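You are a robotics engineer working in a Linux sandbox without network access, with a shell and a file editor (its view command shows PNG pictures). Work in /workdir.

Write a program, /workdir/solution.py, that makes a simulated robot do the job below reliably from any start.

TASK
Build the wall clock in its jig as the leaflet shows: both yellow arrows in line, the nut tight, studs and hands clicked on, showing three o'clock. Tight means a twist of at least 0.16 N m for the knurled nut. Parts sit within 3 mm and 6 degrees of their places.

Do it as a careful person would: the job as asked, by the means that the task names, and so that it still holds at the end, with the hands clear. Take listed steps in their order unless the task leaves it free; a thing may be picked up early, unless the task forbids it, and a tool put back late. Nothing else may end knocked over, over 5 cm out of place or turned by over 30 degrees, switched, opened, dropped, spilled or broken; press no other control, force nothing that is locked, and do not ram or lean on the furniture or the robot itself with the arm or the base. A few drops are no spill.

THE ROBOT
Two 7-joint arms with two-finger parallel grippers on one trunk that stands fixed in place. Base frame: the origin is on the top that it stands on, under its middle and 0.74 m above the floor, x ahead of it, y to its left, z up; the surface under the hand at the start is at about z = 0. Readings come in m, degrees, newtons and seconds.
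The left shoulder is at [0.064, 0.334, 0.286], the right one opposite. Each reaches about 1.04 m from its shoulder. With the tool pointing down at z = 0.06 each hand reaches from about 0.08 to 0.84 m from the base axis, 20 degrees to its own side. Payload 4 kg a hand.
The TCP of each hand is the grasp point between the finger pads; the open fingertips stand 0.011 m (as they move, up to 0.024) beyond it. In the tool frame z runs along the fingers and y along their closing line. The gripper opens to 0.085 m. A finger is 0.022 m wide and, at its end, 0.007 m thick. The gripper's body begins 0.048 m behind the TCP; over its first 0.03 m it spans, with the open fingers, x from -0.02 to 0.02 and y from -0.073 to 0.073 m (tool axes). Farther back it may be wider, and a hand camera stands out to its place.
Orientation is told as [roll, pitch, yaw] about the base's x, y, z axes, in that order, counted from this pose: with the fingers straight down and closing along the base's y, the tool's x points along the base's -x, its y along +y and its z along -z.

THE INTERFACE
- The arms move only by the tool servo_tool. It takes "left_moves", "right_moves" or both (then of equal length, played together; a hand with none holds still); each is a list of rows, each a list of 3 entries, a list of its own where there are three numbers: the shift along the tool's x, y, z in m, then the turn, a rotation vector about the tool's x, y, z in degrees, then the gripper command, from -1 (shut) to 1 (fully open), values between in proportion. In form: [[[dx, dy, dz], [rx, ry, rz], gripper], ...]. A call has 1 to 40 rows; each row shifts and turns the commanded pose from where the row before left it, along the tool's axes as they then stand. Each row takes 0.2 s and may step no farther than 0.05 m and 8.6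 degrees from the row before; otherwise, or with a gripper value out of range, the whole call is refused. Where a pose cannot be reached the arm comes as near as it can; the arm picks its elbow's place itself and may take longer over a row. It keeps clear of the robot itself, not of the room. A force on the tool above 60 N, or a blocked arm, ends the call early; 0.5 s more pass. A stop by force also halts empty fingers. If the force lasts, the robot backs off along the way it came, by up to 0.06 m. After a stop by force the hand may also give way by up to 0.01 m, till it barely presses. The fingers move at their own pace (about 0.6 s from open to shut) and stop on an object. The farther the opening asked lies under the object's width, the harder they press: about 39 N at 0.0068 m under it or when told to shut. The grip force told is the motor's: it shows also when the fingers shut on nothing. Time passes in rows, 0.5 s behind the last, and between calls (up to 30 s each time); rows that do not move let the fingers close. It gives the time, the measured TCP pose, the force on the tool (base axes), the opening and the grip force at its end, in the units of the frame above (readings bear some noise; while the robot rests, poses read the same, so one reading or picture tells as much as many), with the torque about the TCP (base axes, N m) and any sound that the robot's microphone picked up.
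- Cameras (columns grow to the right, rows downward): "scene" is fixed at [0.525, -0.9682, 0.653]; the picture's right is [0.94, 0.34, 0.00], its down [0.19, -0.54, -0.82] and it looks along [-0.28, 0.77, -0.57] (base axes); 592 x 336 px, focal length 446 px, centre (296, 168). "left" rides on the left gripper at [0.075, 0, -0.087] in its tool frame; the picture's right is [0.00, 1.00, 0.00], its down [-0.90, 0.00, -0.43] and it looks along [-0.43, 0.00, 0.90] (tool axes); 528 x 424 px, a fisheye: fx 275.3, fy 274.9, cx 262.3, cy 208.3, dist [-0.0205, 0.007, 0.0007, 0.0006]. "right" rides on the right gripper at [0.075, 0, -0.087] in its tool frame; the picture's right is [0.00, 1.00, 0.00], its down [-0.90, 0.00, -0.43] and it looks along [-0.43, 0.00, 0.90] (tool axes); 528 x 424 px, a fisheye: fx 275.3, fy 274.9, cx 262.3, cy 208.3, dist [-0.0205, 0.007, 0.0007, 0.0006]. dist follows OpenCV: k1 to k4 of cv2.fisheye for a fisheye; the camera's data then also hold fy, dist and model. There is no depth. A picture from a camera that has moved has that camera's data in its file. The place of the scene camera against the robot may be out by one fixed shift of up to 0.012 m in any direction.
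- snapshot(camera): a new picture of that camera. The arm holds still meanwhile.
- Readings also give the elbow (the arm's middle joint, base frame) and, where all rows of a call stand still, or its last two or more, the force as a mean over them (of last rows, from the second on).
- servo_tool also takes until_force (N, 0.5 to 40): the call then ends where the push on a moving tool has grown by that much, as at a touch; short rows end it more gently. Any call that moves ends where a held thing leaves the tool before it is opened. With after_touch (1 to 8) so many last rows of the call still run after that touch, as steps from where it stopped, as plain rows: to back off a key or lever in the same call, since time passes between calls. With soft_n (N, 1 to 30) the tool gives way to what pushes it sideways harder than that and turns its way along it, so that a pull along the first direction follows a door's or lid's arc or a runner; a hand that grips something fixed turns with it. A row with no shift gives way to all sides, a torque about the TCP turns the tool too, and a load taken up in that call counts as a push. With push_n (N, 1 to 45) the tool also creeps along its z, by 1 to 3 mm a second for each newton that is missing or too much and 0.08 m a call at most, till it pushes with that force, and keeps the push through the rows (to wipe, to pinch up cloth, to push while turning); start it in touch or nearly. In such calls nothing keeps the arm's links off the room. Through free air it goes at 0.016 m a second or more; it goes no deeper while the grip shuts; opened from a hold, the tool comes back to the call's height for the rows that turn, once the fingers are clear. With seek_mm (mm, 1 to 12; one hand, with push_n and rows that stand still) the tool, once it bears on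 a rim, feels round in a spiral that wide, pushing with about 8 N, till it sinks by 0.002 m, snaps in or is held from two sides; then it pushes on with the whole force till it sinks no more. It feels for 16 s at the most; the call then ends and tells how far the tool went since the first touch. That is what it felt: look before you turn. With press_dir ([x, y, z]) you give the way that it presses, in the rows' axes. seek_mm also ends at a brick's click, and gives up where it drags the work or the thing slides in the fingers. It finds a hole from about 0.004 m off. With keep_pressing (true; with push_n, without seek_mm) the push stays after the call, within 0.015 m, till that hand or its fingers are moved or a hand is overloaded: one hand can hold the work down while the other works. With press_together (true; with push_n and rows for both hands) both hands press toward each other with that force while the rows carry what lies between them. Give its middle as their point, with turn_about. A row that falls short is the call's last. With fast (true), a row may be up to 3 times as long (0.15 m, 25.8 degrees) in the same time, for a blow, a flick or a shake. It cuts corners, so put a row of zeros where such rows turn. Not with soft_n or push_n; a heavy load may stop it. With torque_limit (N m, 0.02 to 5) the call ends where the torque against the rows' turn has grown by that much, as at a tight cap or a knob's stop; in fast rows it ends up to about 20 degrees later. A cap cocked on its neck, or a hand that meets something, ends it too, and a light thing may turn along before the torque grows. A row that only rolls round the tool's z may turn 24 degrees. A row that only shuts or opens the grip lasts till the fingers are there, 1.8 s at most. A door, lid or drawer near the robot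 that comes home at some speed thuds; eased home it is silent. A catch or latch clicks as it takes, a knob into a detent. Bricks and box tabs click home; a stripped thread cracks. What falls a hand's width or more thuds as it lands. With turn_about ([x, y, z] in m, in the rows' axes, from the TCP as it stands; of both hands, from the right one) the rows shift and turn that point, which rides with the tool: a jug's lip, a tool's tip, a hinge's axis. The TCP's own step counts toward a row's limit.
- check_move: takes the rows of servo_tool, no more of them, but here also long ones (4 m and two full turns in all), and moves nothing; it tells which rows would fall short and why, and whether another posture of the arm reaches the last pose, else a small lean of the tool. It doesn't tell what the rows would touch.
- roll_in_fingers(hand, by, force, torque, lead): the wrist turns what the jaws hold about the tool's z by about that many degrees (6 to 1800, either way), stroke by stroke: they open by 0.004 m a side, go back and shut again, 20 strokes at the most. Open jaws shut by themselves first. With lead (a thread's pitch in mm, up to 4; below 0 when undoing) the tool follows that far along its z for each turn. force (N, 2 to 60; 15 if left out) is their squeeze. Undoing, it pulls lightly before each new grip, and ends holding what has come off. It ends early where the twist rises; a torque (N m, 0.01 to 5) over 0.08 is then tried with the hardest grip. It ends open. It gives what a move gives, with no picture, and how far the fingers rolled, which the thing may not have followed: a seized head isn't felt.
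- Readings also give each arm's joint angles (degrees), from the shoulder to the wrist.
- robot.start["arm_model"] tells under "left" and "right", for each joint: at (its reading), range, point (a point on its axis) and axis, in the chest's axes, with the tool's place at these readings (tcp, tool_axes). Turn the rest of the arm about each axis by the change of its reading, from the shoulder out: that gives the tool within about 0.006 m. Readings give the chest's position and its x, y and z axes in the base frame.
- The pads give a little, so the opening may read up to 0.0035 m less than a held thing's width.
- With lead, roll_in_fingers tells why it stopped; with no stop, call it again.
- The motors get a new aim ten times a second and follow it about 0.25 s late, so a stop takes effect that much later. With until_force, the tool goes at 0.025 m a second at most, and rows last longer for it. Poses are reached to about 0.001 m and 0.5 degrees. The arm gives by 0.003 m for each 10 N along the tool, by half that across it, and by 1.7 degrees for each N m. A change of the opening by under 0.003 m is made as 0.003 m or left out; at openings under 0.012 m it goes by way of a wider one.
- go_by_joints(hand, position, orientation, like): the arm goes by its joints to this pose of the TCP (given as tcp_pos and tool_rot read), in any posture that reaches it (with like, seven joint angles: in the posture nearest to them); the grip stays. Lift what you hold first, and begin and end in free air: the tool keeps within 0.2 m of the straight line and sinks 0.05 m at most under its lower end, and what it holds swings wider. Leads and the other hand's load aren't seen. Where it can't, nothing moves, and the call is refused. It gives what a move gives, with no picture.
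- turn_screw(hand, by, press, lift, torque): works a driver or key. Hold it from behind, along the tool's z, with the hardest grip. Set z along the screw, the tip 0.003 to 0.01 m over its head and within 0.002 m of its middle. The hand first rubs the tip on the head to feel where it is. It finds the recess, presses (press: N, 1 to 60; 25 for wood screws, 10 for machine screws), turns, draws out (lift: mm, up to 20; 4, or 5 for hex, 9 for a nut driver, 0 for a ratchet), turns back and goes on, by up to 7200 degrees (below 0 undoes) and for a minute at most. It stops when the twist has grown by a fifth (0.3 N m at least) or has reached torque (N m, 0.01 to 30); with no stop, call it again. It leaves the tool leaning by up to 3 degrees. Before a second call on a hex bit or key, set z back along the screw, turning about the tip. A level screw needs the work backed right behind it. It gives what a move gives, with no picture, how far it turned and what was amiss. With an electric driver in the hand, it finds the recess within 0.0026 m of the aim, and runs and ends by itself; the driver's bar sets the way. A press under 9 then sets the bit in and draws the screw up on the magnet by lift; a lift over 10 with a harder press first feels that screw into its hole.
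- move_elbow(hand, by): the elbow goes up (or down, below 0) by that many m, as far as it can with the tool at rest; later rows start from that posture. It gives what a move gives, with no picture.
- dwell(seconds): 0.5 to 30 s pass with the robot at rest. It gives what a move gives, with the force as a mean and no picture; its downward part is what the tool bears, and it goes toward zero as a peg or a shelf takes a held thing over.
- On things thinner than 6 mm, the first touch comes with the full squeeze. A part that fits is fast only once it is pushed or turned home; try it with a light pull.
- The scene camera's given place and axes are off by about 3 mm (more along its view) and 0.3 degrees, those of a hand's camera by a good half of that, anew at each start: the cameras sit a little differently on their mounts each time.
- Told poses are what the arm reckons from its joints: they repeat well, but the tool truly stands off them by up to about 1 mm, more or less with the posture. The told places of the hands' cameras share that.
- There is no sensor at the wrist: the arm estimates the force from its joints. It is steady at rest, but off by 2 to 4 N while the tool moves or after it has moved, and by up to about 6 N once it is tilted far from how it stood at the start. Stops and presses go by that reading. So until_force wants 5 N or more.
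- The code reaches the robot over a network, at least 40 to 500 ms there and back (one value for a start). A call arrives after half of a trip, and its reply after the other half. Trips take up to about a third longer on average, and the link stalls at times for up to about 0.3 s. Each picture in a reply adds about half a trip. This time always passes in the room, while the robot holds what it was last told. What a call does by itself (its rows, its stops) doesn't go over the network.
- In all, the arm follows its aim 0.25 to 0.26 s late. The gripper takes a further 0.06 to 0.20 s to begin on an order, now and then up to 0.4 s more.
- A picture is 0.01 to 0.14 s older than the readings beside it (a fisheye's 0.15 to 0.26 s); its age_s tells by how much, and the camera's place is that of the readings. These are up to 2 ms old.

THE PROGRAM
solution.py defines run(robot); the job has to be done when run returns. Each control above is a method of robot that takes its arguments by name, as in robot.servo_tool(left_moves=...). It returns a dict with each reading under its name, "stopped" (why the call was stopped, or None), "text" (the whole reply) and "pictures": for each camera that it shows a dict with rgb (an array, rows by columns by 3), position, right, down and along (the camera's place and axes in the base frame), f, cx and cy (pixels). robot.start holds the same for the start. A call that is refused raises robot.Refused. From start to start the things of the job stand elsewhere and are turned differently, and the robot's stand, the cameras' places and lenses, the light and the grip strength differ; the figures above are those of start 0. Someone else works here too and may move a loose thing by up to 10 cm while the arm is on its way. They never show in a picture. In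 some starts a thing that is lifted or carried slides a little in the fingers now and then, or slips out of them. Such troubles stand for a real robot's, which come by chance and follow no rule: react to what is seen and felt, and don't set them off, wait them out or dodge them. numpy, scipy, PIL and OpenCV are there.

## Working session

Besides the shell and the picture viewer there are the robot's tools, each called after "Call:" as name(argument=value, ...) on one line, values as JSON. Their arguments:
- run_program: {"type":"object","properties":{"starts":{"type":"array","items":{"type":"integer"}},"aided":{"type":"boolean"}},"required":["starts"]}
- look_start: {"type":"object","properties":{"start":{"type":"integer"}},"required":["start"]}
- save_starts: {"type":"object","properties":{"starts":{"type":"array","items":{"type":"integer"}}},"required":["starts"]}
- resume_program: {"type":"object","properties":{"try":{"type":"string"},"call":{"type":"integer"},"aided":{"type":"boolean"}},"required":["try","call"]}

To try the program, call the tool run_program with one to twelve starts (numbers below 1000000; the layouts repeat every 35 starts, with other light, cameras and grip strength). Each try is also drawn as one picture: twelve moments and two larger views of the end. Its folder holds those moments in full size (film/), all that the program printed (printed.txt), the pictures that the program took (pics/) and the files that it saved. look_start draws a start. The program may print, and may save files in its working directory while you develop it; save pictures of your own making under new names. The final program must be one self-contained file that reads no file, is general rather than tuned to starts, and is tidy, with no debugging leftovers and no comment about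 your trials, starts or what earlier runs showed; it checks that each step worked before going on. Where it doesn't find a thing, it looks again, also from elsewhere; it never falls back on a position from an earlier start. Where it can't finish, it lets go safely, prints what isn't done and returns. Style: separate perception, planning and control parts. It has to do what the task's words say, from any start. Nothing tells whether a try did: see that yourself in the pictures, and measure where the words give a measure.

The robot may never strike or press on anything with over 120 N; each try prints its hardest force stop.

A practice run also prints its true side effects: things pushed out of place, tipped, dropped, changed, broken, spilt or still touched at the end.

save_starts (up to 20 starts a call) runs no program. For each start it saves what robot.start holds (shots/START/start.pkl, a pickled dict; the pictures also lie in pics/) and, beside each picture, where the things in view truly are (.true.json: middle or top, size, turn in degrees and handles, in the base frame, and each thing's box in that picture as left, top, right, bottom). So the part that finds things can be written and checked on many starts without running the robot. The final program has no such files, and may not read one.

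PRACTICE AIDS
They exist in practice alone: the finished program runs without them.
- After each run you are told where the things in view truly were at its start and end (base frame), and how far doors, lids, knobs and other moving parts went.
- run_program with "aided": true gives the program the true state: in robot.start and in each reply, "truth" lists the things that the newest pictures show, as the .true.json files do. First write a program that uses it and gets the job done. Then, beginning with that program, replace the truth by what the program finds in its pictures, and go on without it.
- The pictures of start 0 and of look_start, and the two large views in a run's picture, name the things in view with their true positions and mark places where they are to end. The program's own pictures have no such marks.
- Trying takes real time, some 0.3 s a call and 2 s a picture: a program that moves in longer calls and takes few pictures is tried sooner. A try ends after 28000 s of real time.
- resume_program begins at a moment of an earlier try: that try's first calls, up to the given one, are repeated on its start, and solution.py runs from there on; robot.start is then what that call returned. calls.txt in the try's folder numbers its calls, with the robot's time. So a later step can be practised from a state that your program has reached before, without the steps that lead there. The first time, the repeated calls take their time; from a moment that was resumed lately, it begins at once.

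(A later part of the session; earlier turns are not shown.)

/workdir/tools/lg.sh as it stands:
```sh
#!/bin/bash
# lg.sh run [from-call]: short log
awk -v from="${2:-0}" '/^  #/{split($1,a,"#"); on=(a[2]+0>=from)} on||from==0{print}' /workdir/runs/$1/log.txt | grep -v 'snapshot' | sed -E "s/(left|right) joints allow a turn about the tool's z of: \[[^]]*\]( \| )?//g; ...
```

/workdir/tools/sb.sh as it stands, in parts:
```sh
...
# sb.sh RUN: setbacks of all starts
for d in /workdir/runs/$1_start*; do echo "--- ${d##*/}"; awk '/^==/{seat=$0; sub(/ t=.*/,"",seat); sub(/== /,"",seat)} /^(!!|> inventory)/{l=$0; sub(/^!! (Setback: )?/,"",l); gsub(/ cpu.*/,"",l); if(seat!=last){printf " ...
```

```bash
cd /workdir; cat src/90_job.py src/70_control.py src/80_crew.py
```

```text
# ======================================================================================
# The job
# ======================================================================================

class Job:
    """The leaflet's steps, each one tried until it has been seen or felt to work."""

    MOST_MOVES = 16

    def __init__(self, robot):
        self.scene = Scene()
        self.crew = Crew(Rig(robot), self.scene)
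        self.finder, self.handler = Finder(self.crew), Handler(self.crew)
        self.planner = self.handler.planner
        self.todo = leaflet_steps(self.scene)

    def _persist(self, move, *arguments):
        """Repeats a move until it tells that its step is done, getting clear after each setback."""
        moves, troubled = 0, False
        while moves < self.MOST_MOVES:
            try:
                if troubled:
                    self.handler.recover()
                    troubled = False
                if move(*arguments):
                    return
                moves += 1
            except Setback as setback:
                print(f"Setback: {setback}.")
                moves, troubled = moves + setback.weight, True
        raise Setback("too many tries")

    def _set_aside(self, parts):
        """Moves one of some parts to a freer spot, if possible one that gets nearer to upright by that."""
        errands = [(part, rest) for part in parts for rest in ways_to_rest(self.scene, part)]
        transfer = self.planner.transfer(sorted(errands, key=lambda errand: errand[1].tilt is None))
        if transfer is None:
            return any(map(self.handler.shove, parts))
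        self.handler.carry_out(transfer)
        return True

    def _clear_jig(self):
        """Takes one stray part from where the disc would cover it; tells whether none is left."""
        self.finder.refresh()
        return not self._set_aside([part for part in self.scene.loose if part.kind not in (MOVEMENT_KIND, DISC_KIND)
                                    and apart(part.middle, self.scene.jig.p) < JIG_SHADOW])

    def _install(self, seat):
        """Makes one move toward filling a seat; tells whether it is filled."""
        parts = self.finder.parts(seat.kind)
        if seat.kind is DISC_KIND:
            DiscCarrier(self.crew).carry(parts[0], seat)
            return True
        for part in filter(seat.bears, parts):
            self.handler.finish(seat, part)
            return True
        errands = [(part, seat) for part in parts]
        transfer = seat.kind is NUT_KIND and self.planner.transfer(errands, [self.crew.right])
        transfer = transfer or self.planner.transfer(errands)
        if transfer is not None:
            self.handler.carry_out(transfer)
            return True
        neighbours = [part for part in self.scene.loose
                      if part.kind is not DISC_KIND and 0 < apart(part.middle, parts[0].middle) < 0.07]
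        if not any(map(self._set_aside, (neighbours, parts) if seat.kind is STEEL_KIND else (parts, neighbours))):
            parts[0].measured = False
            raise Setback(f"no hand gets at the {seat.kind.name}")
        return False

    def prepare(self):
        self._persist(self.finder.find_jig)
        self._persist(self.finder.take_inventory)
        with contextlib.suppress(Setback):
            self._persist(self._clear_jig)

    def build(self):
        while self.todo:
            self._persist(self._install, self.todo[0])
            if self.todo[0].kind in HAND_KINDS:
                self._persist(self.handler.set_hand, self.todo[0])
            self.todo.pop(0)

    def withdraw(self):
        """Sets down what the hands hold and takes them clear of the work."""
        for step in (self.handler.recover, *(functools.partial(self.crew.park, arm) for arm in self.crew.arms())):
            try:
                step()
            except Setback as setback:
                print(f"Setback: {setback}.")


def run(robot):
    job = Job(robot)
    try:
        job.prepare()
        job.build()
    except Setback as setback:
        print(f"Giving up: {setback}.")
    job.withdraw()
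    print("Not done: " + ", ".join(seat.name for seat in job.todo) if job.todo else "The clock is built.")


# ======================================================================================
# Control
# ======================================================================================

class Setback(Exception):
    """A step didn't work out and may be tried again; weight is how many tries that counts for."""

    weight = 1


class NotFound(Setback):
    """A part wasn't seen in a search of the whole bench."""

    weight = 6


class NoWay(Setback):
    """No free route was found; nothing has moved."""


class Refusal(Setback):
    """The robot refused a call; nothing has moved."""


class Rig:
    """The link to the robot, with its newest readings."""

    def __init__(self, robot):
        self.robot, self.readings = robot, dict(robot.start)

    def call(self, control, **arguments):
        try:
            reply = getattr(self.robot, control)(**arguments)
        except self.robot.Refused as refusal:
            raise Refusal(f"{control} was refused: {refusal}") from None
        self.readings.update(reply)
        return reply


class Arm:
    """One arm with its gripper and camera. Its aim is the commanded pose, to which rows are added."""

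    MAX_ROWS = 40
    TOUCH = 6.0

    def __init__(self, rig, hand):
        self.rig, self.hand = rig, hand
        self.chain = Chain(rig.readings, hand)
        self.grip = FULL_OPENING
        self.load = None
        picture = View(rig.readings["pictures"][hand])
        self.mount = self.pose.inverse() @ picture.camera
        self.aim = self.pose

    def _reading(self, name):
        return np.array(self.rig.readings[f"{self.hand}_{name}"], float)

    @property
    def pose(self):
        angles = Rotation.from_euler("xyz", self._reading("tool_rot"), degrees=True)
        return Pose(self._reading("tcp_pos"), angles.as_matrix() @ DOWN)

    @property
    def joints(self):
        return self._reading("joint angles")

    @property
    def opening(self):
        return float(self._reading("width"))

    @property
    def is_laden(self):
        return self._reading("gripper_force") > 3.0 and self.opening > 1 * MM

    def holds(self, grip):
        """Whether the fingers press on something as wide as they should in a grip."""
        return self.is_laden and -grip.play - 2.2 * MM < self.opening - grip.width < 2.2 * MM

    def look(self):
        """A picture, taken once the arm has come to rest."""
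        self.rig.call("dwell", seconds=0.5)
        picture = self.rig.call("snapshot", camera=self.hand)["pictures"][self.hand]
        return View(picture, self.pose @ self.mount, self.pose, self.opening)

    def still(self, count=1):
        return [[[0.0] * 3, [0.0] * 3, float(np.clip(2 * self.grip / FULL_OPENING - 1, -1, 1))]] * count

    def rows(self, start, goal, count):
        """Rows for a straight move in so many equal steps."""
        swing = turn_vector(start.R.T @ goal.R) / count
        return [[(start.toward(goal, i / count).R.T @ (goal.p - start.p) / count).tolist(), swing.tolist(),
                 self.still()[0][2]] for i in range(count)]

    def note_aim(self, aim=None):
        """Notes the commanded pose after a move, drawn toward the measured one; that stands in if it's unknown."""
        known = aim is not None and aim.gap(self.pose)[0] < 2.5 * MM and aim.gap(self.pose)[1] < 1.5
        self.aim = aim.toward(self.pose, 0.25) if known else self.pose

    def play(self, rows, **options):
        """Sends rows; tells why the arm was stopped, if it was."""
        for first in range(0, len(rows), self.MAX_ROWS):
            moves = {f"{self.hand}_moves": rows[first:first + self.MAX_ROWS]}
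            stopped = self.rig.call("servo_tool", **moves, **options)["stopped"]
            if stopped:
                return stopped
        return None

    def move(self, goals, step, **options):
        """Moves straight through poses; tells why the arm was stopped, if it was."""
        rows, start, here = [], self.aim, self.aim
        for goal in goals:
            distance, angle = here.gap(goal)
            if distance > 0.05 * MM or angle > 0.05:
                rows += self.still(1 if rows else 0) + self.rows(here, goal, int(max(distance / step, angle / 8.0)) + 1)
                start, here = here, goal
        stopped = self.play(rows, **options)
        way = here.p - start.p
        self.note_aim(start.toward(here, (self.pose.p - start.p) @ way / (way @ way + 1e-12)) if stopped else here)
        if options and not stopped:
            self.aim = here
        return stopped

    def glide(self, *goals, step=0.035):
        """Moves straight through free air."""
        stopped = self.move(goals, step)
        if stopped:
            raise Setback(f"the {self.hand} arm didn't get through: {stopped}")
        if self.pose.gap(goals[-1])[0] > 5 * MM:
            self.chain.shun((self.chain.follow(self.joints, goals[-1:]) or [self.joints])[-1], self.joints)
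            raise Setback(f"the {self.hand} arm fell short")

    def feel(self, goal, force=TOUCH, step=0.003):
        """Moves slowly toward a goal; tells whether the tool met something on the way."""
        return self.move([goal], step, until_force=force) is not None

    def seek(self, force, radius):
        """Pushes down and feels round for a hole."""
        self.play(self.still(2), push_n=force, seek_mm=radius, press_dir=(self.pose.R.T @ -Z).tolist())
        self.note_aim()

    def roll(self, angle, torque, lead):
        """Turns what is between the fingers; tells whether the twist rose to the torque."""
        reply = self.rig.call("roll_in_fingers", hand=self.hand, by=angle, force=15, torque=torque, lead=lead)
        self.grip = self.opening
        self.note_aim()
        return "twist" in (reply["stopped"] or "")

    def swing(self, joints, halvings=2):
        """Goes to a posture by the joints, in shorter legs if the robot refuses a long one."""
        goal = self.chain.forward(joints)[0]
        angles = Rotation.from_matrix(goal.R @ DOWN).as_euler("xyz", degrees=True)
        try:
            stopped = self.rig.call("go_by_joints", hand=self.hand, position=goal.p.tolist(),
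                                    orientation=angles.tolist(), like=joints.tolist())["stopped"]
        except Refusal:
            if not halvings:
                self.chain.shun(joints, self.joints)
                raise
            self.swing((self.joints + joints) / 2, halvings - 1)
            return self.swing(joints, halvings - 1)
        self.note_aim(goal)
        if stopped:
            raise Setback(f"the {self.hand} arm didn't get through: {stopped}")

    def follow(self, legs):
        """Goes along a route of poses and postures."""
        for straight, group in itertools.groupby(legs, lambda leg: isinstance(leg, Pose)):
            if not straight:
                for joints in group:
                    self.swing(joints)
                continue
            goals = list(group)
            if any(self.pose.gap(goal)[0] > 2.5 * MM or self.pose.gap(goal)[1] > 1.5 for goal in goals):
                self.glide(*goals)

    def set_grip(self, opening):
        self.grip = opening
        self.play(self.still())


# ======================================================================================
# Control: two arms in one scene
# ======================================================================================

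class Crew:
    """Both arms: one works while the other is parked."""

    def __init__(self, rig, scene):
        self.rig, self.scene = rig, scene
        self.left, self.right = Arm(rig, "left"), Arm(rig, "right")
        self.active = min((self.left, self.right), key=lambda arm: abs(arm.pose.p[1]))
        self.parked = set()

    def other(self, arm):
        return self.left if arm is self.right else self.right

    def arms(self):
        return [self.active, self.other(self.active)]

    def mover(self, arm, other_joints=None, but=None):
        """An arm among all obstacles, the other arm included."""
        other = self.other(arm)
        other_joints = other.joints if other_joints is None else other_joints
        probes = hand_probes(arm.opening, 0.3)
        if arm.load is not None:
            probes = np.vstack([probes, arm.load.pose.apply(arm.load.kind.shape.vertices())])
        return Mover(arm.chain, self.scene.bodies(but) + other.chain.bodies(other_joints), probes)

    def parking(self, arm):
        """A posture high up that takes an arm out of the other's way."""
        if arm in self.parked or self.scene.jig is None:
            return arm.joints
        mover = Mover(arm.chain, self.scene.room, hand_probes(FULL_OPENING, 10))
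        postures = [arm.chain.tucked(base, arm.joints[6]) for base in (0, 20, 40)]
        return next(filter(mover.fits, postures), postures[-1])

    def planner(self, arm, **options):
        """An arm as it can move once the other is parked."""
        return self.mover(arm, self.parking(self.other(arm)), **options)

    def _travel(self, arm, posture, onward=(), exact=False):
        legs = self.mover(arm).route(arm.joints, posture, onward, exact)
        if legs is None:
            raise NoWay(f"there is no free way for the {arm.hand} arm")
        self.parked.discard(arm)
        arm.follow(legs)

    def park(self, arm):
        if arm not in self.parked and self.scene.jig is not None:
            self._travel(arm, self.parking(arm), exact=True)
            self.parked.add(arm)

    def go(self, arm, posture, onward=(), alone=True):
        """Takes an arm to a posture's pose, ready to go on through further poses."""
        if alone:
            self.park(self.other(arm))
        self.active = arm
        self._travel(arm, posture, onward)

    def toll(self, arm):
        """What it costs to change over to an arm."""
        return 0.0 if arm is self.active else 0.6

    def effort(self, arm, posture):
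        return arm.chain.effort(arm.joints, posture) + self.toll(arm)

    def easiest(self, moves, arms=None, clearance=0.008, enough=5):
        """Of the first moves (lists of poses) that an arm can make: the easiest, as arm, posture and move."""
        options = []
        for arm in arms or self.arms():
            mover = self.planner(arm)
            free = (move for move in moves(arm) if mover.hand_passes(move, clearance))
            posed = ((mover.posture_for(move[0], move[1:]), move) for move in free)
            possible = ((self.effort(arm, posture), arm, posture, move) for posture, move in posed
                        if posture is not None)
            options += itertools.islice(possible, enough)
            if options and min(option[0] for option in options) < 0.9:
                break
        if not options:
            raise Setback("no arm gets there")
        return min(options, key=lambda option: option[0])[1:]

    def look_at(self, target, distances, baseline=0.0, arms=None, spin=0.0):
        """One picture of a place, or two from points a baseline apart."""
        screens = self.scene.screens()

        def in_sight(tool):
            eye = tool.apply(MOUNT.p)
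            return not any(shape.hides(pose.local(eye), pose.local([target + Z * 0.004]))[0]
                           for shape, pose in screens if shape.distance(pose.local(target + Z * 0.004)) > 0)

        def moves(arm):
            for lean, distance, swing in itertools.product((0, 20, -15, 35), distances, (0, 45, -45, 90, -90, 135,
                                                                                         -135, 180)):
                tool = viewpoint(target, distance, tool_down(arm.pose.yaw + spin + swing, lean))
                stops = [tool.shifted(side * tool.R[:, 1] * baseline / 2) for side in ((-1, 1) if baseline else (0,))]
                if all(stop.p[0] > REARMOST and in_sight(stop) for stop in stops):
                    yield sorted(stops, key=lambda stop: np.linalg.norm(stop.p - arm.pose.p))

        arm, posture, stops = self.easiest(moves, arms, clearance=0.012)
        self.go(arm, posture, stops[1:])
        views = [self.look(arm)]
        for stop in stops[1:]:
            arm.glide(stop)
            views.append(self.look(arm))
        return views

    def look(self, arm):
        """A picture from where an arm stands, in which both arms count as screens."""
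        view = arm.look()
        view.screens += [link for each in self.arms() for link in each.chain.bodies(each.joints, 50)[:2]]
        return view

    def calibrate(self, arm):
        """Finds where the camera truly sits on the hand by turning it over the jig."""
        over = Pose(self.scene.jig.p + Z * 0.135, tool_down(heading(self.scene.jig.p - arm.chain.shoulder)))
        mover = self.planner(arm)
        spins = np.array([110.0, 0.0, -110.0]) * (1 if arm.joints[6] > 0 else -1)
        for posture in arm.chain.postures(over):
            postures = [np.r_[posture[:6], spin] for spin in spins]
            if all(map(mover.fits, postures)):
                break
        else:
            raise Setback(f"the {arm.hand} hand doesn't fit over the jig")
        self.park(self.other(arm))
        self.active = arm
        self._travel(arm, postures[0], exact=True)
        views = [arm.look()]
        for posture in postures[1:]:
            arm.swing(posture)
            views.append(arm.look())
        arm.mount, jig = fit_mount(views, JIG, self.scene.jig)
        return jig
```

```bash
cd /workdir; for s in 141 142 158 161 157 163; do echo "=== $s"; grep -a -E '^(== hour|== minute|> hand|> move hour|> move minute|> load .* hand|!! .*hand )' runs/034_start$s/log.txt | sed -E 's/ cpu [0-9.]+$//; s/ +/ /g' | cut -c1-110 | head -32; done
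```

```text
=== 141
== hour hand t=2585 call 1017
> move hour hand@[ -55.9 -157.2 17.7] tilt 0 yaw -90.5 tr 0.69 -> hour hand left cost 0.9 slant 0 spare 6.0 w 
> load v1028 hour hand score 0.62 shift [-0.4 -0. -0. ] turn [-0. -0.6 -0.2]
> hand v1037 hour hand score 0.66 yaw -2.1
== minute hand t=2631 call 1037
> move minute hand@[ -25.2 -147.6 9.2] tilt 13 yaw -91.7 tr 0.71 -> minute hand left cost 1.3 slant 12 spare 6
> load v1048 minute hand score 0.60 shift [-0.2 0.1 -0.1] turn [-0. -1.5 -0.6]
> hand v1055 minute hand score 0.48 yaw 0.3
=== 142
== hour hand t=2164 call 1045
> move hour hand@[ -56. -156.5 18. ] tilt 0 yaw -90.1 tr 0.71 -> hour hand right cost 0.6 slant 0 spare 6.0 w 
> load v1056 hour hand score 0.59 shift [-0.4 -0.1 0.1] turn [ 0. -0.5 1.3]
> hand v1063 hour hand score 0.64 yaw -0.3
== minute hand t=2190 call 1063
> move minute hand@[ -23.7 -188.2 20. ] tilt 11 yaw -89.0 tr 0.71 -> minute hand right cost 0.8 slant 0 spare 
> load v1075 minute hand score 0.55 shift [ 1.1 0.2 -0.1] turn [-0. -0.9 -5.7]
> hand v1082 minute hand score 0.29 yaw 0.7
!! Setback: the minute hand doesn't show on the shaft. (call 1082)
> hand v1085 minute hand score 0.39 yaw 0.3
=== 158
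== hour hand t=2903 call 1217
> move hour hand@[ -47.9 -171.2 10.6] tilt 22 yaw -91.6 tr 0.75 -> hour hand left cost 1.9 slant 0 spare 3.5 w
> load v1229 hour hand score 0.57 shift [-0. -0. -0.1] turn [ 0. -2.6 -0.2]
> hand v1236 hour hand score 0.65 yaw -0.1
== minute hand t=2938 call 1236
> move minute hand@[ -15.6 -156.7 18. ] tilt 0 yaw -90.1 tr 0.79 -> minute hand left cost 1.0 slant 0 spare 6.
> load v1247 minute hand score 0.63 shift [ 0.1 0. -0.1] turn [ 0. 0.8 -0.3]
> hand v1254 minute hand score 0.51 yaw -6.0
> hand v1267 minute hand score 0.47 yaw -1.3
=== 161
== hour hand t=2586 call 1136
> move hour hand@[ -55.9 -157.4 17.9] tilt 0 yaw -90.5 tr 0.59 -> hour hand right cost 0.9 slant 0 spare 6.0 w
> load v1147 hour hand score 0.56 shift [-0.2 -0. 0.1] turn [-0. 0.4 0.3]
> hand v1154 hour hand score 0.67 yaw -0.4
== minute hand t=2616 call 1154
> move minute hand@[ -6.9 -177.6 11.5] tilt 30 yaw -96.5 tr 0.69 -> minute hand right cost 2.4 slant 0 spare 3
> load v1166 minute hand score 0.59 shift [-1.4 0.2 -0.2] turn [-0. -1.3 3.1]
> hand v1173 minute hand score 0.51 yaw -1.1
=== 157
== hour hand t=2013 call 918
> move hour hand@[ -57.4 -156.8 18.2] tilt 0 yaw -89.8 tr 0.68 -> hour hand right cost 0.9 slant 0 spare 6.0 w
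> load v0929 hour hand score 0.65 shift [-0.1 -0.1 -0.1] turn [-0. -0.6 0.9]
> hand v0940 hour hand score 0.74 yaw 3.7
> hand v0953 hour hand score 0.73 yaw 3.7
> hand v0966 hour hand score 0.70 yaw 3.7
> hand v0979 hour hand score 0.71 yaw 3.8
> hand v0992 hour hand score 0.65 yaw 3.9
> hand v1005 hour hand score 0.55 yaw 3.4
> hand v1018 hour hand score 0.54 yaw 3.2
> hand v1031 hour hand score 0.53 yaw 3.6
> hand v1044 hour hand score 0.54 yaw 3.9
> hand v1057 hour hand score 0.54 yaw 3.8
> hand v1070 hour hand score 0.53 yaw 3.7
> hand v1083 hour hand score 0.54 yaw 3.5
> hand v1096 hour hand score 0.54 yaw 3.2
> hand v1109 hour hand score 0.53 yaw 3.9
> hand v1122 hour hand score 0.55 yaw 3.0
> hand v1135 hour hand score 0.52 yaw 2.9
!! Not done: hour hand, minute hand (call 1147)
=== 163
== hour hand t=2488 call 1045
> move hour hand@[ -56.5 -156.6 18.1] tilt 0 yaw -90.1 tr 0.79 -> hour hand left cost 0.9 slant 0 spare 6.0 w 
> load v1056 hour hand score 0.59 shift [-0.7 0.1 0.1] turn [-0. -0.1 0. ]
> hand v1063 hour hand score 0.64 yaw -3.1
> hand v1076 hour hand score 0.70 yaw -3.3
> hand v1089 hour hand score 0.69 yaw -3.0
> hand v1102 hour hand score 0.69 yaw -3.0
> hand v1115 hour hand score 0.70 yaw -3.1
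> hand v1128 hour hand score 0.70 yaw -3.1
> hand v1141 hour hand score 0.76 yaw -2.9
> hand v1154 hour hand score 0.74 yaw -2.6
> hand v1167 hour hand score 0.71 yaw -2.7
> hand v1180 hour hand score 0.75 yaw -2.9
> hand v1193 hour hand score 0.75 yaw -2.6
> hand v1206 hour hand score 0.71 yaw -2.9
> hand v1219 hour hand score 0.73 yaw -3.2
> hand v1232 hour hand score 0.74 yaw -2.8
> hand v1245 hour hand score 0.72 yaw -2.7
> hand v1258 hour hand score 0.74 yaw -2.9
!! Not done: hour hand, minute hand (call 1271)
```

```bash
cd /workdir; tools/lg.sh 034_start157 926 230 | head -34; echo; tools/lg.sh 034_start158 1254 230 | head -14
```

```text
 #926 {} t=2026.0 r n=2 p=[ 394.1 -280.4 93.4] r=[-0.2, 0.1, 120.9] F=[1.7, -0.5, 0.1] w=0.0141 g=26.8 
 #927 {} t=2028.2 r n=7 p=[ 323.8 -129.5 131.2] r=[0.0, 0.1, 119.1] F=[1.2, -1.0, 0.0] w=0.0141 g=26.9 
 #928 dwell {'seconds': 0.5} t=2029.3 
> load v0929 hour hand score 0.65 shift [-0.1 -0.1 -0.1] turn [-0. -0.6 0.9]
> refit v0929 True disc@[ 0.5 0.4 52.1] tilt 0 yaw -1.4 tr 1.00 cpu 0.3
 #930 {} t=2031.3 r n=3 p=[ 323.8 -128.1 118.2] r=[0.1, 0.6, 119.6] F=[-1.6, -0.9, -1.5] w=0.0141 g=26.4 
 #931 {'until_force': 18.0} t=2034.5 r n=18 p=[ 324.2 -128.3 101.5] r=[0.0, 0.6, 119.6] F=[0.6, -2.3, 0.5] w=0.0141 g=27.3 STOP13
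 #932 {} t=2035.3 r n=1 p=[ 324.5 -128.4 104.7] r=[0.1, 0.6, 119.6] F=[-0.4, -1.5, 0.0] w=0.0141 g=26.6 
 #933 {'push_n': 18.0, 'seek_mm': 3, 'press_dir': [-0.010471784116245792, -0.0017452326684366162, 0.9999436463623115]} t=2042.2 r n=2 p=[ 323.1 -127.6 101.8] r=[-0.5, 2.0, 118.6] F=[0.4, -3.0, 2.7] w=0.0134 g=26.4 stopped in row 2
 TEXT the right tool went since the first touch: [-0.0015, 0.0012, 0.0001] | stopped in row 2 (right hand): it sank and bears again, or is held from two sides; the commanded pose is now the measured one
 #934 {} t=2043.0 r n=1 p=[ 322.6 -127.7 104.1] r=[-0.4, 1.9, 118.6] F=[0.5, -1.9, 0.0] w=0.0134 g=27.2 
 #935 {'push_n': 18.0, 'seek_mm': 3, 'press_dir': [-0.033155178388526274, 0.006977422112343291, 0.9994258600450017]} t=2052.1 r n=2 p=[ 324.1 -128.6 100.4] r=[-0.6, 2.0, 117.7] F=[-0.1, -0.8, 0.4] w=0.0134 g=26.5 stopped in row 2 
 TEXT the right tool went since the first touch: [0.0008, -0.0011, -0.0011] | heard: snap | stopped in row 2 (right hand): it sank and bears again, or is held from two sides; the commanded pose is now the measured one
 #936 {} t=2053.1 r n=1 p=[ 324.1 -128.5 100.3] r=[-0.6, 2.0, 117.6] F=[0.7, -0.8, -0.1] w=0.0256 g=0.1 
 #937 {} t=2054.3 r n=3 p=[ 323.8 -128.4 145.3] r=[-0.7, 2.0, 117.6] F=[-1.0, 0.1, 1.5] w=0.0256 g=0.0 
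 #938 {} t=2055.6 r n=3 p=[ 317.6 -107.9 164.7] r=[-0.2, 0.0, 117.7] F=[0.9, -0.9, -0.5] w=0.0256 g=0.1 
 #939 dwell {'seconds': 0.5} t=2056.7 
> refit v0940 True disc@[ 0.6 -0.4 52.1] tilt 0 yaw -0.9 tr 1.00 cpu 0.3
> hand v0940 hour hand score 0.74 yaw 3.7 cpu 0.8
 #941 {} t=2058.8 r n=1 p=[ 317.5 -108.2 164.2] r=[-0.1, -0.1, 117.6] F=[0.8, -0.8, -0.5] w=0.0256 g=0.1 
 #942 {} t=2060.5 r n=5 p=[ 324.8 -128.9 142.9] r=[0.2, -0.4, 138.0] F=[-1.2, -0.8, 0.0] w=0.0256 g=0.2 
 #943 dwell {'seconds': 0.5} t=2061.6 
> refit v0944 True disc@[ 0.8 -0.3 52.1] tilt 0 yaw -0.9 tr 1.00 cpu 0.3
 #945 {} t=2063.3 r n=3 p=[ 325.2 -128.7 114.8] r=[0.2, -0.4, 137.8] F=[0.5, -0.2, 1.8] w=0.0256 g=0.1 
 #946 {'until_force': 6.0} t=2064.9 r n=4 p=[ 324.8 -129. 102.4] r=[-0.2, 0.0, 137.8] F=[1.7, -0.8, 1.5] w=0.0256 g=0.1 
 #947 {} t=2066.1 r n=1 p=[ 324.7 -129.1 103.4] r=[-0.1, 0.0, 137.8] F=[0.5, -0.9, 2.1] w=0.0144 g=26.3 
 #948 {} t=2066.9 r n=1 p=[ 324.6 -129.4 103.4] r=[0.0, -0.1, 133.9] F=[-0.1, -2.2, 1.4] w=0.0144 g=26.5 
 #949 {} t=2068.0 r n=1 p=[ 325.4 -129.1 103. ] r=[0.0, -0.1, 133.9] F=[2.3, -0.6, 1.2] w=0.0243 g=0.0 
 #950 {} t=2069.0 r n=2 p=[ 324.8 -129.7 143.7] r=[-0.1, -0.1, 133.9] F=[1.0, -1.2, -0.2] w=0.0243 g=0.0 
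 #951 {} t=2070.3 r n=3 p=[ 312.1 -114.7 164.6] r=[-0.1, 0.0, 133.9] F=[-0.1, -1.0, -0.7] w=0.0243 g=0.1 
 #952 dwell {'seconds': 0.5} t=2071.4 
> refit v0953 True disc@[ 0.6 -0.2 52.1] tilt 0 yaw -1.6 tr 1.00 cpu 0.3
> hand v0953 hour hand score 0.73 yaw 3.7 cpu 0.8
 #954 {} t=2073.6 r n=1 p=[ 311.6 -114.9 163.7] r=[0.0, -0.1, 133.9] F=[0.2, -1.2, -0.8] w=0.0243 g=0.0 

> refit v1254 True disc@[ 0.2 -0.3 52. ] tilt 0 yaw 0.1 tr 1.00 cpu 0.3
> hand v1254 minute hand score 0.51 yaw -6.0 cpu 0.9
 #1255 {} t=2975.9 l n=1 p=[ 316.9 -147.3 172.5] r=[-0.1, -0.2, -120.3] F=[-0.2, 0.2, 0.4] w=0.0256 g=0.0 
 #1256 {} t=2977.9 l n=5 p=[ 323.8 -128.7 150.2] r=[0.0, 0.1, -140.8] F=[1.5, 0.7, 1.9] w=0.0256 g=0.1 
 #1257 dwell {'seconds': 0.5} t=2979.3 
> refit v1258 True disc@[ 0.1 -0.4 52. ] tilt 0 yaw 0.2 tr 1.00 cpu 0.3
 #1259 {} t=2981.6 l n=3 p=[ 323.9 -128.5 122.9] r=[0.1, 0.1, -140.8] F=[1.2, 0.1, 0.7] w=0.0256 g=0.0 
 #1260 {'until_force': 6.0} t=2983.4 l n=5 p=[ 324.2 -129. 110.8] r=[0.1, 0.1, -140.8] F=[1.4, 0.9, 1.4] w=0.0256 g=0.1 
 #1261 {} t=2984.7 l n=1 p=[ 324.1 -129. 111.2] r=[0.1, 0.1, -140.8] F=[1.2, 1.3, 1.7] w=0.0144 g=19.8 
 #1262 {} t=2985.8 l n=1 p=[ 324.1 -129.1 111.2] r=[0.1, 0.1, -135.0] F=[0.5, -0.5, -0.3] w=0.0144 g=19.6 
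 TEXT heard: pop
 #1263 {} t=2987.0 l n=1 p=[ 324.2 -129. 111.2] r=[0.1, 0.1, -135.0] F=[0.5, -0.5, -0.3] w=0.0244 g=0.0 
 TEXT heard: snap
 #1264 {} t=2988.3 l n=2 p=[ 323.7 -128.6 151.4] r=[0.2, 0.1, -135.0] F=[1.6, 0.2, -1.6] w=0.0244 g=0.1 
```

```bash
cd /workdir; cat src/20_models.py
```

```text
# ======================================================================================
# Models (sizes in mm; every shape has z up and x toward its arrow, hanger or tip)
# ======================================================================================

POCKET_FLOOR, DISC_LEVEL, SHAFT_TOP = 40.0, 52.0, 91.0
MOVEMENT_HEIGHT = 16.0
DISC_RADIUS, DISC_THICKNESS = 90.0, 14.0
HOUR_RING, ARROW_RING = 74.0, 55.0
PEG_RING = [80.1 * direction(angle)[:2] for angle in range(0, 360, 60)]
HOUR_SPOTS = {hour: HOUR_RING * direction(-30.0 * hour) for hour in range(1, 13)}
RACK_SPOTS = [(x, y) for x in (-42, 0, 42) for y in (-63, -21, 21, 63)]
WASHER_PEGS = [(-40, 52), (-40, 0), (-40, -52)]
HAND_PEGS = [(3, 39), (45, 39)]
RAIL_SPOTS = np.array([(x, 2, 18) for x in (24, 14, 34, 4, 44)]) * MM

JIG = Shape([cylinder(90, (0, 5.2), sides=48), box((-51.5, 51.5), (-51.5, 51.5), (6, POCKET_FLOOR)),
             box((51, 124), (-19.7, 19.7), (0, 38.6)),
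             *[box(x, y, (POCKET_FLOOR, 47)) for x, y in [
                 ((-34, -31), (-31, 31)), ((-31, 31), (-34, -31)), ((-31, 31), (31, 34)),
                 ((31, 34), (-31, -14)), ((31, 34), (14, 31))]],
             box((-11, 11), (89, 111), (0, 3)), box((-11, 11), (-111, -89), (0, 3)),
             cylinder(5, (3, 6), (0, 100), sides=12), cylinder(5, (3, 6), (0, -100), sides=12),
             *[cylinder(5.75, (6, 52), spot, sides=16) for spot in PEG_RING]],
            marks=[([(98.9, -13.8), (120.8, 0), (98.9, 13.8)], 39.3, 1),
                   ([(95.3, -18), (123.3, -18), (123.3, 18), (95.3, 18)], 39.1, 1)], spacing=3)
TRAY = Shape([box((-65, 65), (-75, 75), (0, 8)), box((-8, 58), (-2, 6), (8, 18)),
              *[cylinder(8, (8, 18), spot, sides=16) for spot in WASHER_PEGS],
              *[cylinder(4, (18, 24), spot, sides=12) for spot in WASHER_PEGS],
              *[cylinder(5, (8, 18), spot, sides=12) for spot in HAND_PEGS]], spacing=3)
RACK = Shape([box((-57, 57), (-78, 78), (0, 12))], holes=RACK_SPOTS, spacing=3)
PEDESTAL = Shape([cylinder(60, (0, 50))], spacing=10)
LEAFLET = Shape([box((0, 1), (-202.5, 202.5), (22, 312))], spacing=8)
LEAFLET_LEAN = 30.0

# Room that the arms keep out of: the table, the leaflet's stand, and all behind it or far beside it.
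TABLE = Shape([box((-2000, 2000), (-2000, 2000), (-100, 0))], spacing=5000)
LEAFLET_STAND = Shape([box((-3, 200), (-210, 210), (18, 320))], spacing=5000)
BACK_WALL = Shape([box((222, 900), (-2000, 2000), (0, 2000))], spacing=5000)
SIDE_WALL = Shape([box((-2000, 2000), (745, 1500), (0, 2000))], spacing=5000)
UNSEEN = Shape([box((200, 2000), (-2000, 2000), (0, 300))], spacing=5000)

MOVEMENT = Shape([Prism([(27.8, -26.3), (27.8, 26.3), (26.3, 27.8), (-26.3, 27.8), (-27.8, 26.3), (-27.8, -26.3),
                         (-26.3, -27.8), (26.3, -27.8)], 1.2, 15.2), box((28, 46), (-10, 10), (3, 4.5)),
                  cylinder(5, (MOVEMENT_HEIGHT, 35), sides=16), cylinder(3.1, (35, 43.5), sides=12),
                  cylinder(1.4, (43.5, 51), sides=8)])
SHAFT = Shape(MOVEMENT.solids[2:], spacing=0.7)
DISC = Shape([cylinder(DISC_RADIUS, (0, DISC_THICKNESS), sides=72)], holes=[spot[:2] for spot in HOUR_SPOTS.values()],
             spacing=1.3)
STUD_RING = Shape([cylinder(5.9 if hour % 3 else 8.7, (DISC_THICKNESS, DISC_THICKNESS + 8.8), spot[:2], sides=16)
                   for hour, spot in HOUR_SPOTS.items()])
HOLE_RING = Shape([cylinder(4.8, (-0.02, 0))], marks=[(circle(3.3, sides=16)[::-1], 0, 1)], spacing=0.7)
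RUBBER_WASHER = Shape([cylinder(13, (0, 2))], marks=[(circle(5.5)[::-1], 2, 1)])
STEEL_WASHER = Shape([cylinder(11.4, (0, 1.6))], marks=[(circle(5.3)[::-1], 1.6, 1)])
NUT = Shape([cylinder(11.7, (0, 7))], marks=[(circle(4.8)[::-1], 7, 1)], creases=0.0)


def stud(radius, height, creases, tone=None):
    return Shape([cylinder(radius, (0, height), tone=tone), cylinder(2.9, (-5, 0), tone="one", sides=12),
                  cylinder(1.9, (-6.5, -5), tone="one", sides=8)], spacing=1, creases=creases)


def clock_hand(length, shoulder, half_width):
    blade = [(5, -3.1), (shoulder, -half_width), (length, 0), (shoulder, half_width), (5, 3.1)]
    return Shape([cylinder(7, (0, 7), tone="one"), Prism(blade, 0, 1.5, "one")])


GOLD_STUD = stud(8.7, 8.5, 0.0)
WHITE_STUD = stud(5.9, 9.0, 0.4, "one")
HOUR_HAND = clock_hand(47, 33, 5.6)
MINUTE_HAND = clock_hand(66, 46, 4.1)


def ramp(value, nil, full):
    return np.clip((value - nil) / (full - nil), 0.0, 1.0)


def whiteness(colour):
    return colour.min(-1)


def redness(colour):
    return 0.4 * (colour[..., 0] - colour[..., 1])


def relative_chroma(colour):
    """How colourful each spot is beside its surroundings, whose light a grey thing throws back."""
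    chroma = colour.max(-1) - colour.min(-1)
    return chroma / np.maximum(0.7, cv2.blur(chroma, (41, 41)))


def is_white(colour):
    return ramp(relative_chroma(colour), 0.85, 0.6)


def is_steel(colour):
    return ramp(relative_chroma(colour), 0.96, 0.82)


def is_brass(colour):
    return ramp(colour @ [-1.0, 2.0, -1.0], 0.25, 0.45) * ramp(colour @ [1.0, -1.0, 0.0], -0.2, 0.0)


def is_red(colour):
    return ramp(colour @ [1.0, -1.0, 0.0], 0.55, 0.85) * ramp(colour @ [0.0, 1.0, -1.0], -0.4, -0.1)


class Finish(typing.NamedTuple):
    """How a surface looks. In a picture (log of r, g, b), the tint rises toward it and the hue is 1 on it."""
    tint: typing.Callable = None
    hue: typing.Callable = None


PLAIN, METAL, WHITE = Finish(), Finish(None, is_steel), Finish(whiteness, is_white)
BRASS, RED = Finish(None, is_brass), Finish(redness, is_red)


class Kind:
    """A sort of part; least_score is how well pictures must bear it out."""

    def __init__(self, name, shape, count, finish, least_score, spins=False, two_sided=False):
        self.name, self.shape, self.count, self.finish, self.least_score = name, shape, count, finish, least_score
        self.spins, self.two_sided = spins, two_sided
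        self.middle = (shape.low + np.minimum(shape.high, [1.0, 1.0, MOVEMENT_HEIGHT * MM])) / 2
        self.radius = float(np.linalg.norm(shape.vertices() - self.middle, axis=1).max())
        self.feet = np.vstack([shape.points, shape.points * [0.6, 0.6, 1.0]])

    def is_steady(self, rotation):
        """Whether a part can lie like this without leaning on anything."""
        on_rim_and_pin = self.shape is GOLD_STUD and abs(angle_between(rotation[:, 2], Z) - 45) < 1
        return np.abs(rotation[2]).max() > 0.9999 or abs(rotation[2, 2]) < 0.01 or on_rim_and_pin

    def turn_between(self, pose, other):
        """The angle between two poses, as far as it shows on such a part."""
        angle = angle_between(pose.axis, other.axis) if self.spins else pose.gap(other)[1]
        return min(angle, 180.0 - angle) if self.two_sided else angle


MOVEMENT_KIND = Kind("movement", MOVEMENT, 1, PLAIN, 0.38)
DISC_KIND = Kind("disc", DISC, 1, PLAIN, 0.55)
RUBBER_KIND = Kind("rubber washer", RUBBER_WASHER, 1, RED, 0.42, spins=True, two_sided=True)
STEEL_KIND = Kind("steel washer", STEEL_WASHER, 1, METAL, 0.41, spins=True, two_sided=True)
NUT_KIND = Kind("knurled nut", NUT, 1, BRASS, 0.33, spins=True, two_sided=True)
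GOLD_KIND = Kind("gold stud", GOLD_STUD, 4, BRASS, 0.27, spins=True)
WHITE_KIND = Kind("white stud", WHITE_STUD, 8, WHITE, 0.28, spins=True)
HOUR_KIND = Kind("hour hand", HOUR_HAND, 1, WHITE, 0.44)
MINUTE_KIND = Kind("minute hand", MINUTE_HAND, 1, WHITE, 0.42)
STUD_KINDS, HAND_KINDS, WASHER_KINDS = [GOLD_KIND, WHITE_KIND], [MINUTE_KIND, HOUR_KIND], [RUBBER_KIND, STEEL_KIND]
SMALL_KINDS = [MOVEMENT_KIND, *HAND_KINDS, NUT_KIND, *WASHER_KINDS, *STUD_KINDS]

# The robot's hand, in its tool frame.
DOWN = np.diag([-1.0, 1.0, -1.0])
FULL_OPENING = 0.085
PAD_HALF_WIDTH = 0.011
MOUNT = Pose([0.075, 0, -0.0873], orthonormal(np.array([[0, 1, 0], [-0.903, 0, -0.4297], [-0.4297, 0, 0.903]]).T))
FISHEYE_FIELD = 1.02
CLEAR_EDGE = 0.15


def fingertip(opening):
    """How far the fingertips stand beyond the TCP."""
    return float(np.interp(opening / MM, [0, 12, 20, 30, 45, 60, 72, 85], [23.8, 24.1, 24.0, 23.3, 21.5, 18.8, 15.4, 10.9])) * MM


def finger_solids(opening, inner=0.0, outer=0.0):
    """Pads, their backs and the knuckles, grown toward each other and sideways by so many mm."""
    gap, tip = opening / 2 / MM, fingertip(opening) / MM
    solids = []
    for side in (-1, 1):
        for half_width, near, far, z in [(11, -inner, 7.2, (tip - 38, tip)), (7, 0, 13.5, (tip - 38, tip - 6)),
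                                         (13.5, 0, 22, (tip - 45, tip - 38)), (20, 0, 32, (tip - 62, tip - 45))]:
            across = sorted([side * (gap + near), side * (gap + far + outer)])
            solids.append(box((-half_width - outer, half_width + outer), across, z))
    return solids


def palm_solids(opening, margin=0.0):
    half_span = max(66.0, opening / 2 / MM + 32)
    blocks = [((-20, 20), (-half_span, half_span), (-100, fingertip(opening) / MM - 62)),
              ((-32, 32), (-40, 40), (-100, -70)), ((-42, 42), (-43, 43), (-170, -100)),
              ((40, 102), (-22, 22), (-122, -80)), ((-62, -35), (-28, 28), (-122, -85)),
              ((40, 86), (-46, 46), (-168, -138))]
    return [box(*[(low - margin, high + margin) for low, high in block]) for block in blocks]


def hand_outline(opening):
    """What of the own hand hides things from its camera."""
    palm = box((-22, 22), (-75, 75), (-100, fingertip(opening) / MM - 62))
    return Shape([*finger_solids(opening, 0.8, 1.0), palm], spacing=50)


def upright(points, radius):
    """A round bar between two points (m), as a shape with its pose."""
    low, high = np.array(points, float)
    length = np.linalg.norm(high - low) / MM
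    return Shape([cylinder(radius, (0, length), sides=12)], spacing=500), Pose(low, shortest_turn(Z, high - low))


# What stands on the table as part of the robot's trunk: the mast and the arms' feet.
TRUNK = [(Shape([cylinder(49, (0, 42), sides=16), cylinder(28, (42, 90), sides=8),
                 box((-122, 72), (-32, 32), (88, 127))], spacing=500), Pose()),
         upright([(0.02, 0, 0.11), (-0.1, 0, 0.6)], 24),
         upright([(0.06, 0.33, 0), (0.06, 0.33, 0.2)], 49), upright([(0.06, -0.33, 0), (0.06, -0.33, 0.2)], 49)]
```

```bash
cd /workdir; ls runs/034_start158 | grep -v -E '^(v|state)[0-9]+' ; for a in "141 1029" "141 1049" "142 1057" "142 1076" "158 1230" "158 1248" "161 1148" "161 1167" "163 1057"; do set -- $a; echo "-- $1"; tools/lg.sh 034_start$1 $2 170 | grep -v '^>' | grep -v dwell | head -5 | sed -E "s/'press_dir[^}]*//"; done
```

```text
calls.txt
film
film.png
log.txt
pics
printed.txt
solution.py
-- 141
 #1029 {} t=2610.1 l n=3 p=[ 322. -128.2 117.6] r=[0.1, 0.4, 148.6] F=[-1.8, 2.3, -2.0] w=0.014 g=32.5 
 #1030 {'until_force': 18.0} t=2614.1 l n=18 p=[ 322.8 -128.8 101.2] r=[0.0, 0.5, 148.7] F=[0.5, 1.6, 0.7] w=0.014 g=31.6 STOP14
 #1031 {} t=2615.4 l n=1 p=[ 322.7 -128.4 103.9] r=[0.1, 0.4, 148.7] F=[-1.1, 3.1, -1.6] w=0.014 g=31.7 
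 #1032 {'push_n': 18.0, 'seek_mm': 3, } t=2624.6 l n=2 p=[ 323.3 -127. 100. ] r=[0.9, 1.8
 TEXT the left tool went since the first touch: [0.0001, 0.0019, -0.0013] | heard: snap | stopped in row 2 (left hand): it sank and bears again, or is held from two sides
-- 141
 #1049 {} t=2657.9 l n=3 p=[ 320.7 -130.7 119.7] r=[0.3, -10.9, -136.0] F=[-2.8, 1.7, -3.2] w=0.0144 g=31.8 
 #1050 {'until_force': 18.0} t=2661.1 l n=14 p=[ 320.6 -131. 110.4] r=[0.1, -11.0, -136.0] F=[-0.9, 2.8, -2.2] w=0.0144 g=31.6 STOP10
 TEXT heard: snap | STOP10
 #1051 {} t=2662.6 l n=1 p=[ 321. -130.3 111.3] r=[0.1, -11.0, -136.0] F=[-0.5, 3.4, -3.0] w=0.0263 g=0.1 
 #1052 {} t=2664.1 l n=3 p=[ 324.2 -128. 155.7] r=[0.2, -10.9, -136.0] F=[-0.7, 1.4, -1.7] w=0.0263 g=0.1 
-- 142
 #1057 {} t=2182.7 r n=3 p=[288.3 -93.5 119. ] r=[0.0, 0.6, 150.6] F=[0.2, 0.0, 2.0] w=0.0137 g=41.2 
 #1058 {'until_force': 18.0} t=2186.0 r n=18 p=[287.9 -94.4 101.5] r=[0.1, 0.6, 150.6] F=[-1.4, -0.6, 3.4] w=0.0137 g=40.6 STOP14
 TEXT heard: snap | STOP14
 #1059 {} t=2187.0 r n=1 p=[288.1 -93.2 101.2] r=[0.1, 0.6, 150.6] F=[-0.9, 0.2, 1.5] w=0.0263 g=0.2 
 #1060 {} t=2188.2 r n=3 p=[288.1 -94. 146.9] r=[0.0, 0.6, 150.6] F=[0.5, 0.8, 1.0] w=0.0263 g=0.0 
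-- 142
 #1076 {} t=2213.7 r n=3 p=[287.6 -95.1 118.3] r=[-0.1, 1.0, -156.9] F=[-0.6, 0.8, 2.6] w=0.0137 g=40.6 
 #1077 {'until_force': 18.0} t=2216.2 r n=14 p=[287.3 -94.4 108.3] r=[-0.1, 1.0, -156.9] F=[-1.1, -1.3, 3.0] w=0.0137 g=40.6 STOP10
 TEXT heard: snap | STOP10
 #1078 {} t=2217.4 r n=1 p=[288.5 -94.5 108.3] r=[-0.1, 1.0, -156.9] F=[-0.5, -0.3, 1.5] w=0.0263 g=0.0 
 #1079 {} t=2218.6 r n=3 p=[287.8 -94.7 153. ] r=[-0.1, 1.1, -156.9] F=[1.3, 1.1, 0.4] w=0.0263 g=0.1 
-- 158
 #1230 {} t=2927.7 l n=3 p=[ 326.4 -131.1 120.2] r=[0.0, 2.7, 150.3] F=[1.4, -0.2, 1.4] w=0.0139 g=20.2 
 #1231 {'until_force': 18.0} t=2931.7 l n=18 p=[ 326.4 -130.5 101.2] r=[-0.1, 2.7, 150.3] F=[-0.4, 1.6, 1.4] w=0.0139 g=20.0 STOP15
 TEXT heard: snap | STOP15
 #1232 {} t=2933.4 l n=1 p=[ 326.6 -130.9 102.2] r=[-0.1, 2.7, 150.2] F=[0.0, 0.4, 1.8] w=0.0211 g=0.1 
 #1233 {} t=2934.9 l n=3 p=[ 325.7 -130.9 147.8] r=[0.0, 2.8, 150.3] F=[0.7, -1.0, 1.1] w=0.0211 g=0.0 
-- 158
 #1248 {} t=2964.2 l n=3 p=[ 324. -128.3 120.2] r=[0.1, -0.8, -120.3] F=[0.5, 0.7, 1.9] w=0.0139 g=20.1 
 #1249 {'until_force': 18.0} t=2967.5 l n=14 p=[ 323.6 -128.4 109.2] r=[0.1, -0.7, -120.3] F=[0.9, 1.7, 0.9] w=0.0137 g=19.8 STOP12
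 TEXT heard: snap | STOP12
 #1250 {} t=2968.8 l n=1 p=[ 323.8 -128.8 109.1] r=[0.1, -0.7, -120.3] F=[1.2, 0.5, 0.3] w=0.0256 g=0.0 
 #1251 {} t=2970.2 l n=3 p=[ 324. -128.6 154.1] r=[0.1, -0.7, -120.3] F=[0.3, 0.1, 0.6] w=0.0256 g=0.1 
-- 161
 #1148 {} t=2606.7 r n=3 p=[238.1 180.1 120.1] r=[0.2, -0.1, 104.0] F=[1.8, 0.3, 1.2] w=0.0141 g=34.4 
 #1149 {'until_force': 18.0} t=2610.5 r n=18 p=[238.2 180.4 101.3] r=[0.2, -0.1, 104.1] F=[1.8, 0.1, -0.6] w=0.0137 g=33.3 STOP16
 TEXT heard: snap | STOP16
 #1150 {} t=2611.8 r n=1 p=[238.3 180.7 102.6] r=[-0.3, -0.3, 104.1] F=[2.2, 1.3, 0.1] w=0.0255 g=0.1 
 #1151 {} t=2613.3 r n=3 p=[238. 180.1 147.5] r=[-0.3, -0.3, 104.1] F=[-0.2, 1.0, 1.7] w=0.0255 g=0.2 
-- 161
 #1167 {} t=2639.6 r n=3 p=[242.9 181.6 119.9] r=[0.1, 1.4, -163.7] F=[0.3, 1.2, 1.4] w=0.0137 g=34.1 
 #1168 {'until_force': 18.0} t=2642.7 r n=14 p=[241.9 181.6 109.4] r=[0.2, 1.4, -163.7] F=[1.2, -0.5, 3.2] w=0.0137 g=33.8 STOP12
 TEXT heard: snap | STOP12
 #1169 {} t=2644.3 r n=1 p=[242.8 182.1 109. ] r=[0.2, 1.4, -163.7] F=[1.2, 0.4, 2.0] w=0.0207 g=0.1 
 #1170 {} t=2645.6 r n=3 p=[242.6 181.8 154.6] r=[0.1, 1.4, -163.7] F=[-0.3, 1.7, -0.4] w=0.0204 g=0.0 
-- 163
 #1057 {} t=2510.2 l n=3 p=[ 323.1 -129.3 118.7] r=[0.2, -0.2, 148.4] F=[-1.9, 1.1, -0.5] w=0.014 g=22.9 
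 #1058 {'until_force': 18.0} t=2513.5 l n=18 p=[ 323.9 -129.2 105.7] r=[0.1, -0.1, 148.4] F=[-0.7, 0.4, -5.5] w=0.0136 g=22.8 STOP12
 TEXT heard: snap | STOP12
 #1059 {} t=2515.2 l n=1 p=[ 323.7 -129.5 105.9] r=[0.1, 0.1, 148.5] F=[-1.0, 0.3, -2.0] w=0.026 g=0.1 
 #1060 {} t=2516.7 l n=3 p=[ 323.8 -128.7 152.6] r=[0.1, 0.1, 148.5] F=[-0.1, 0.0, -1.0] w=0.026 g=0.1 
```

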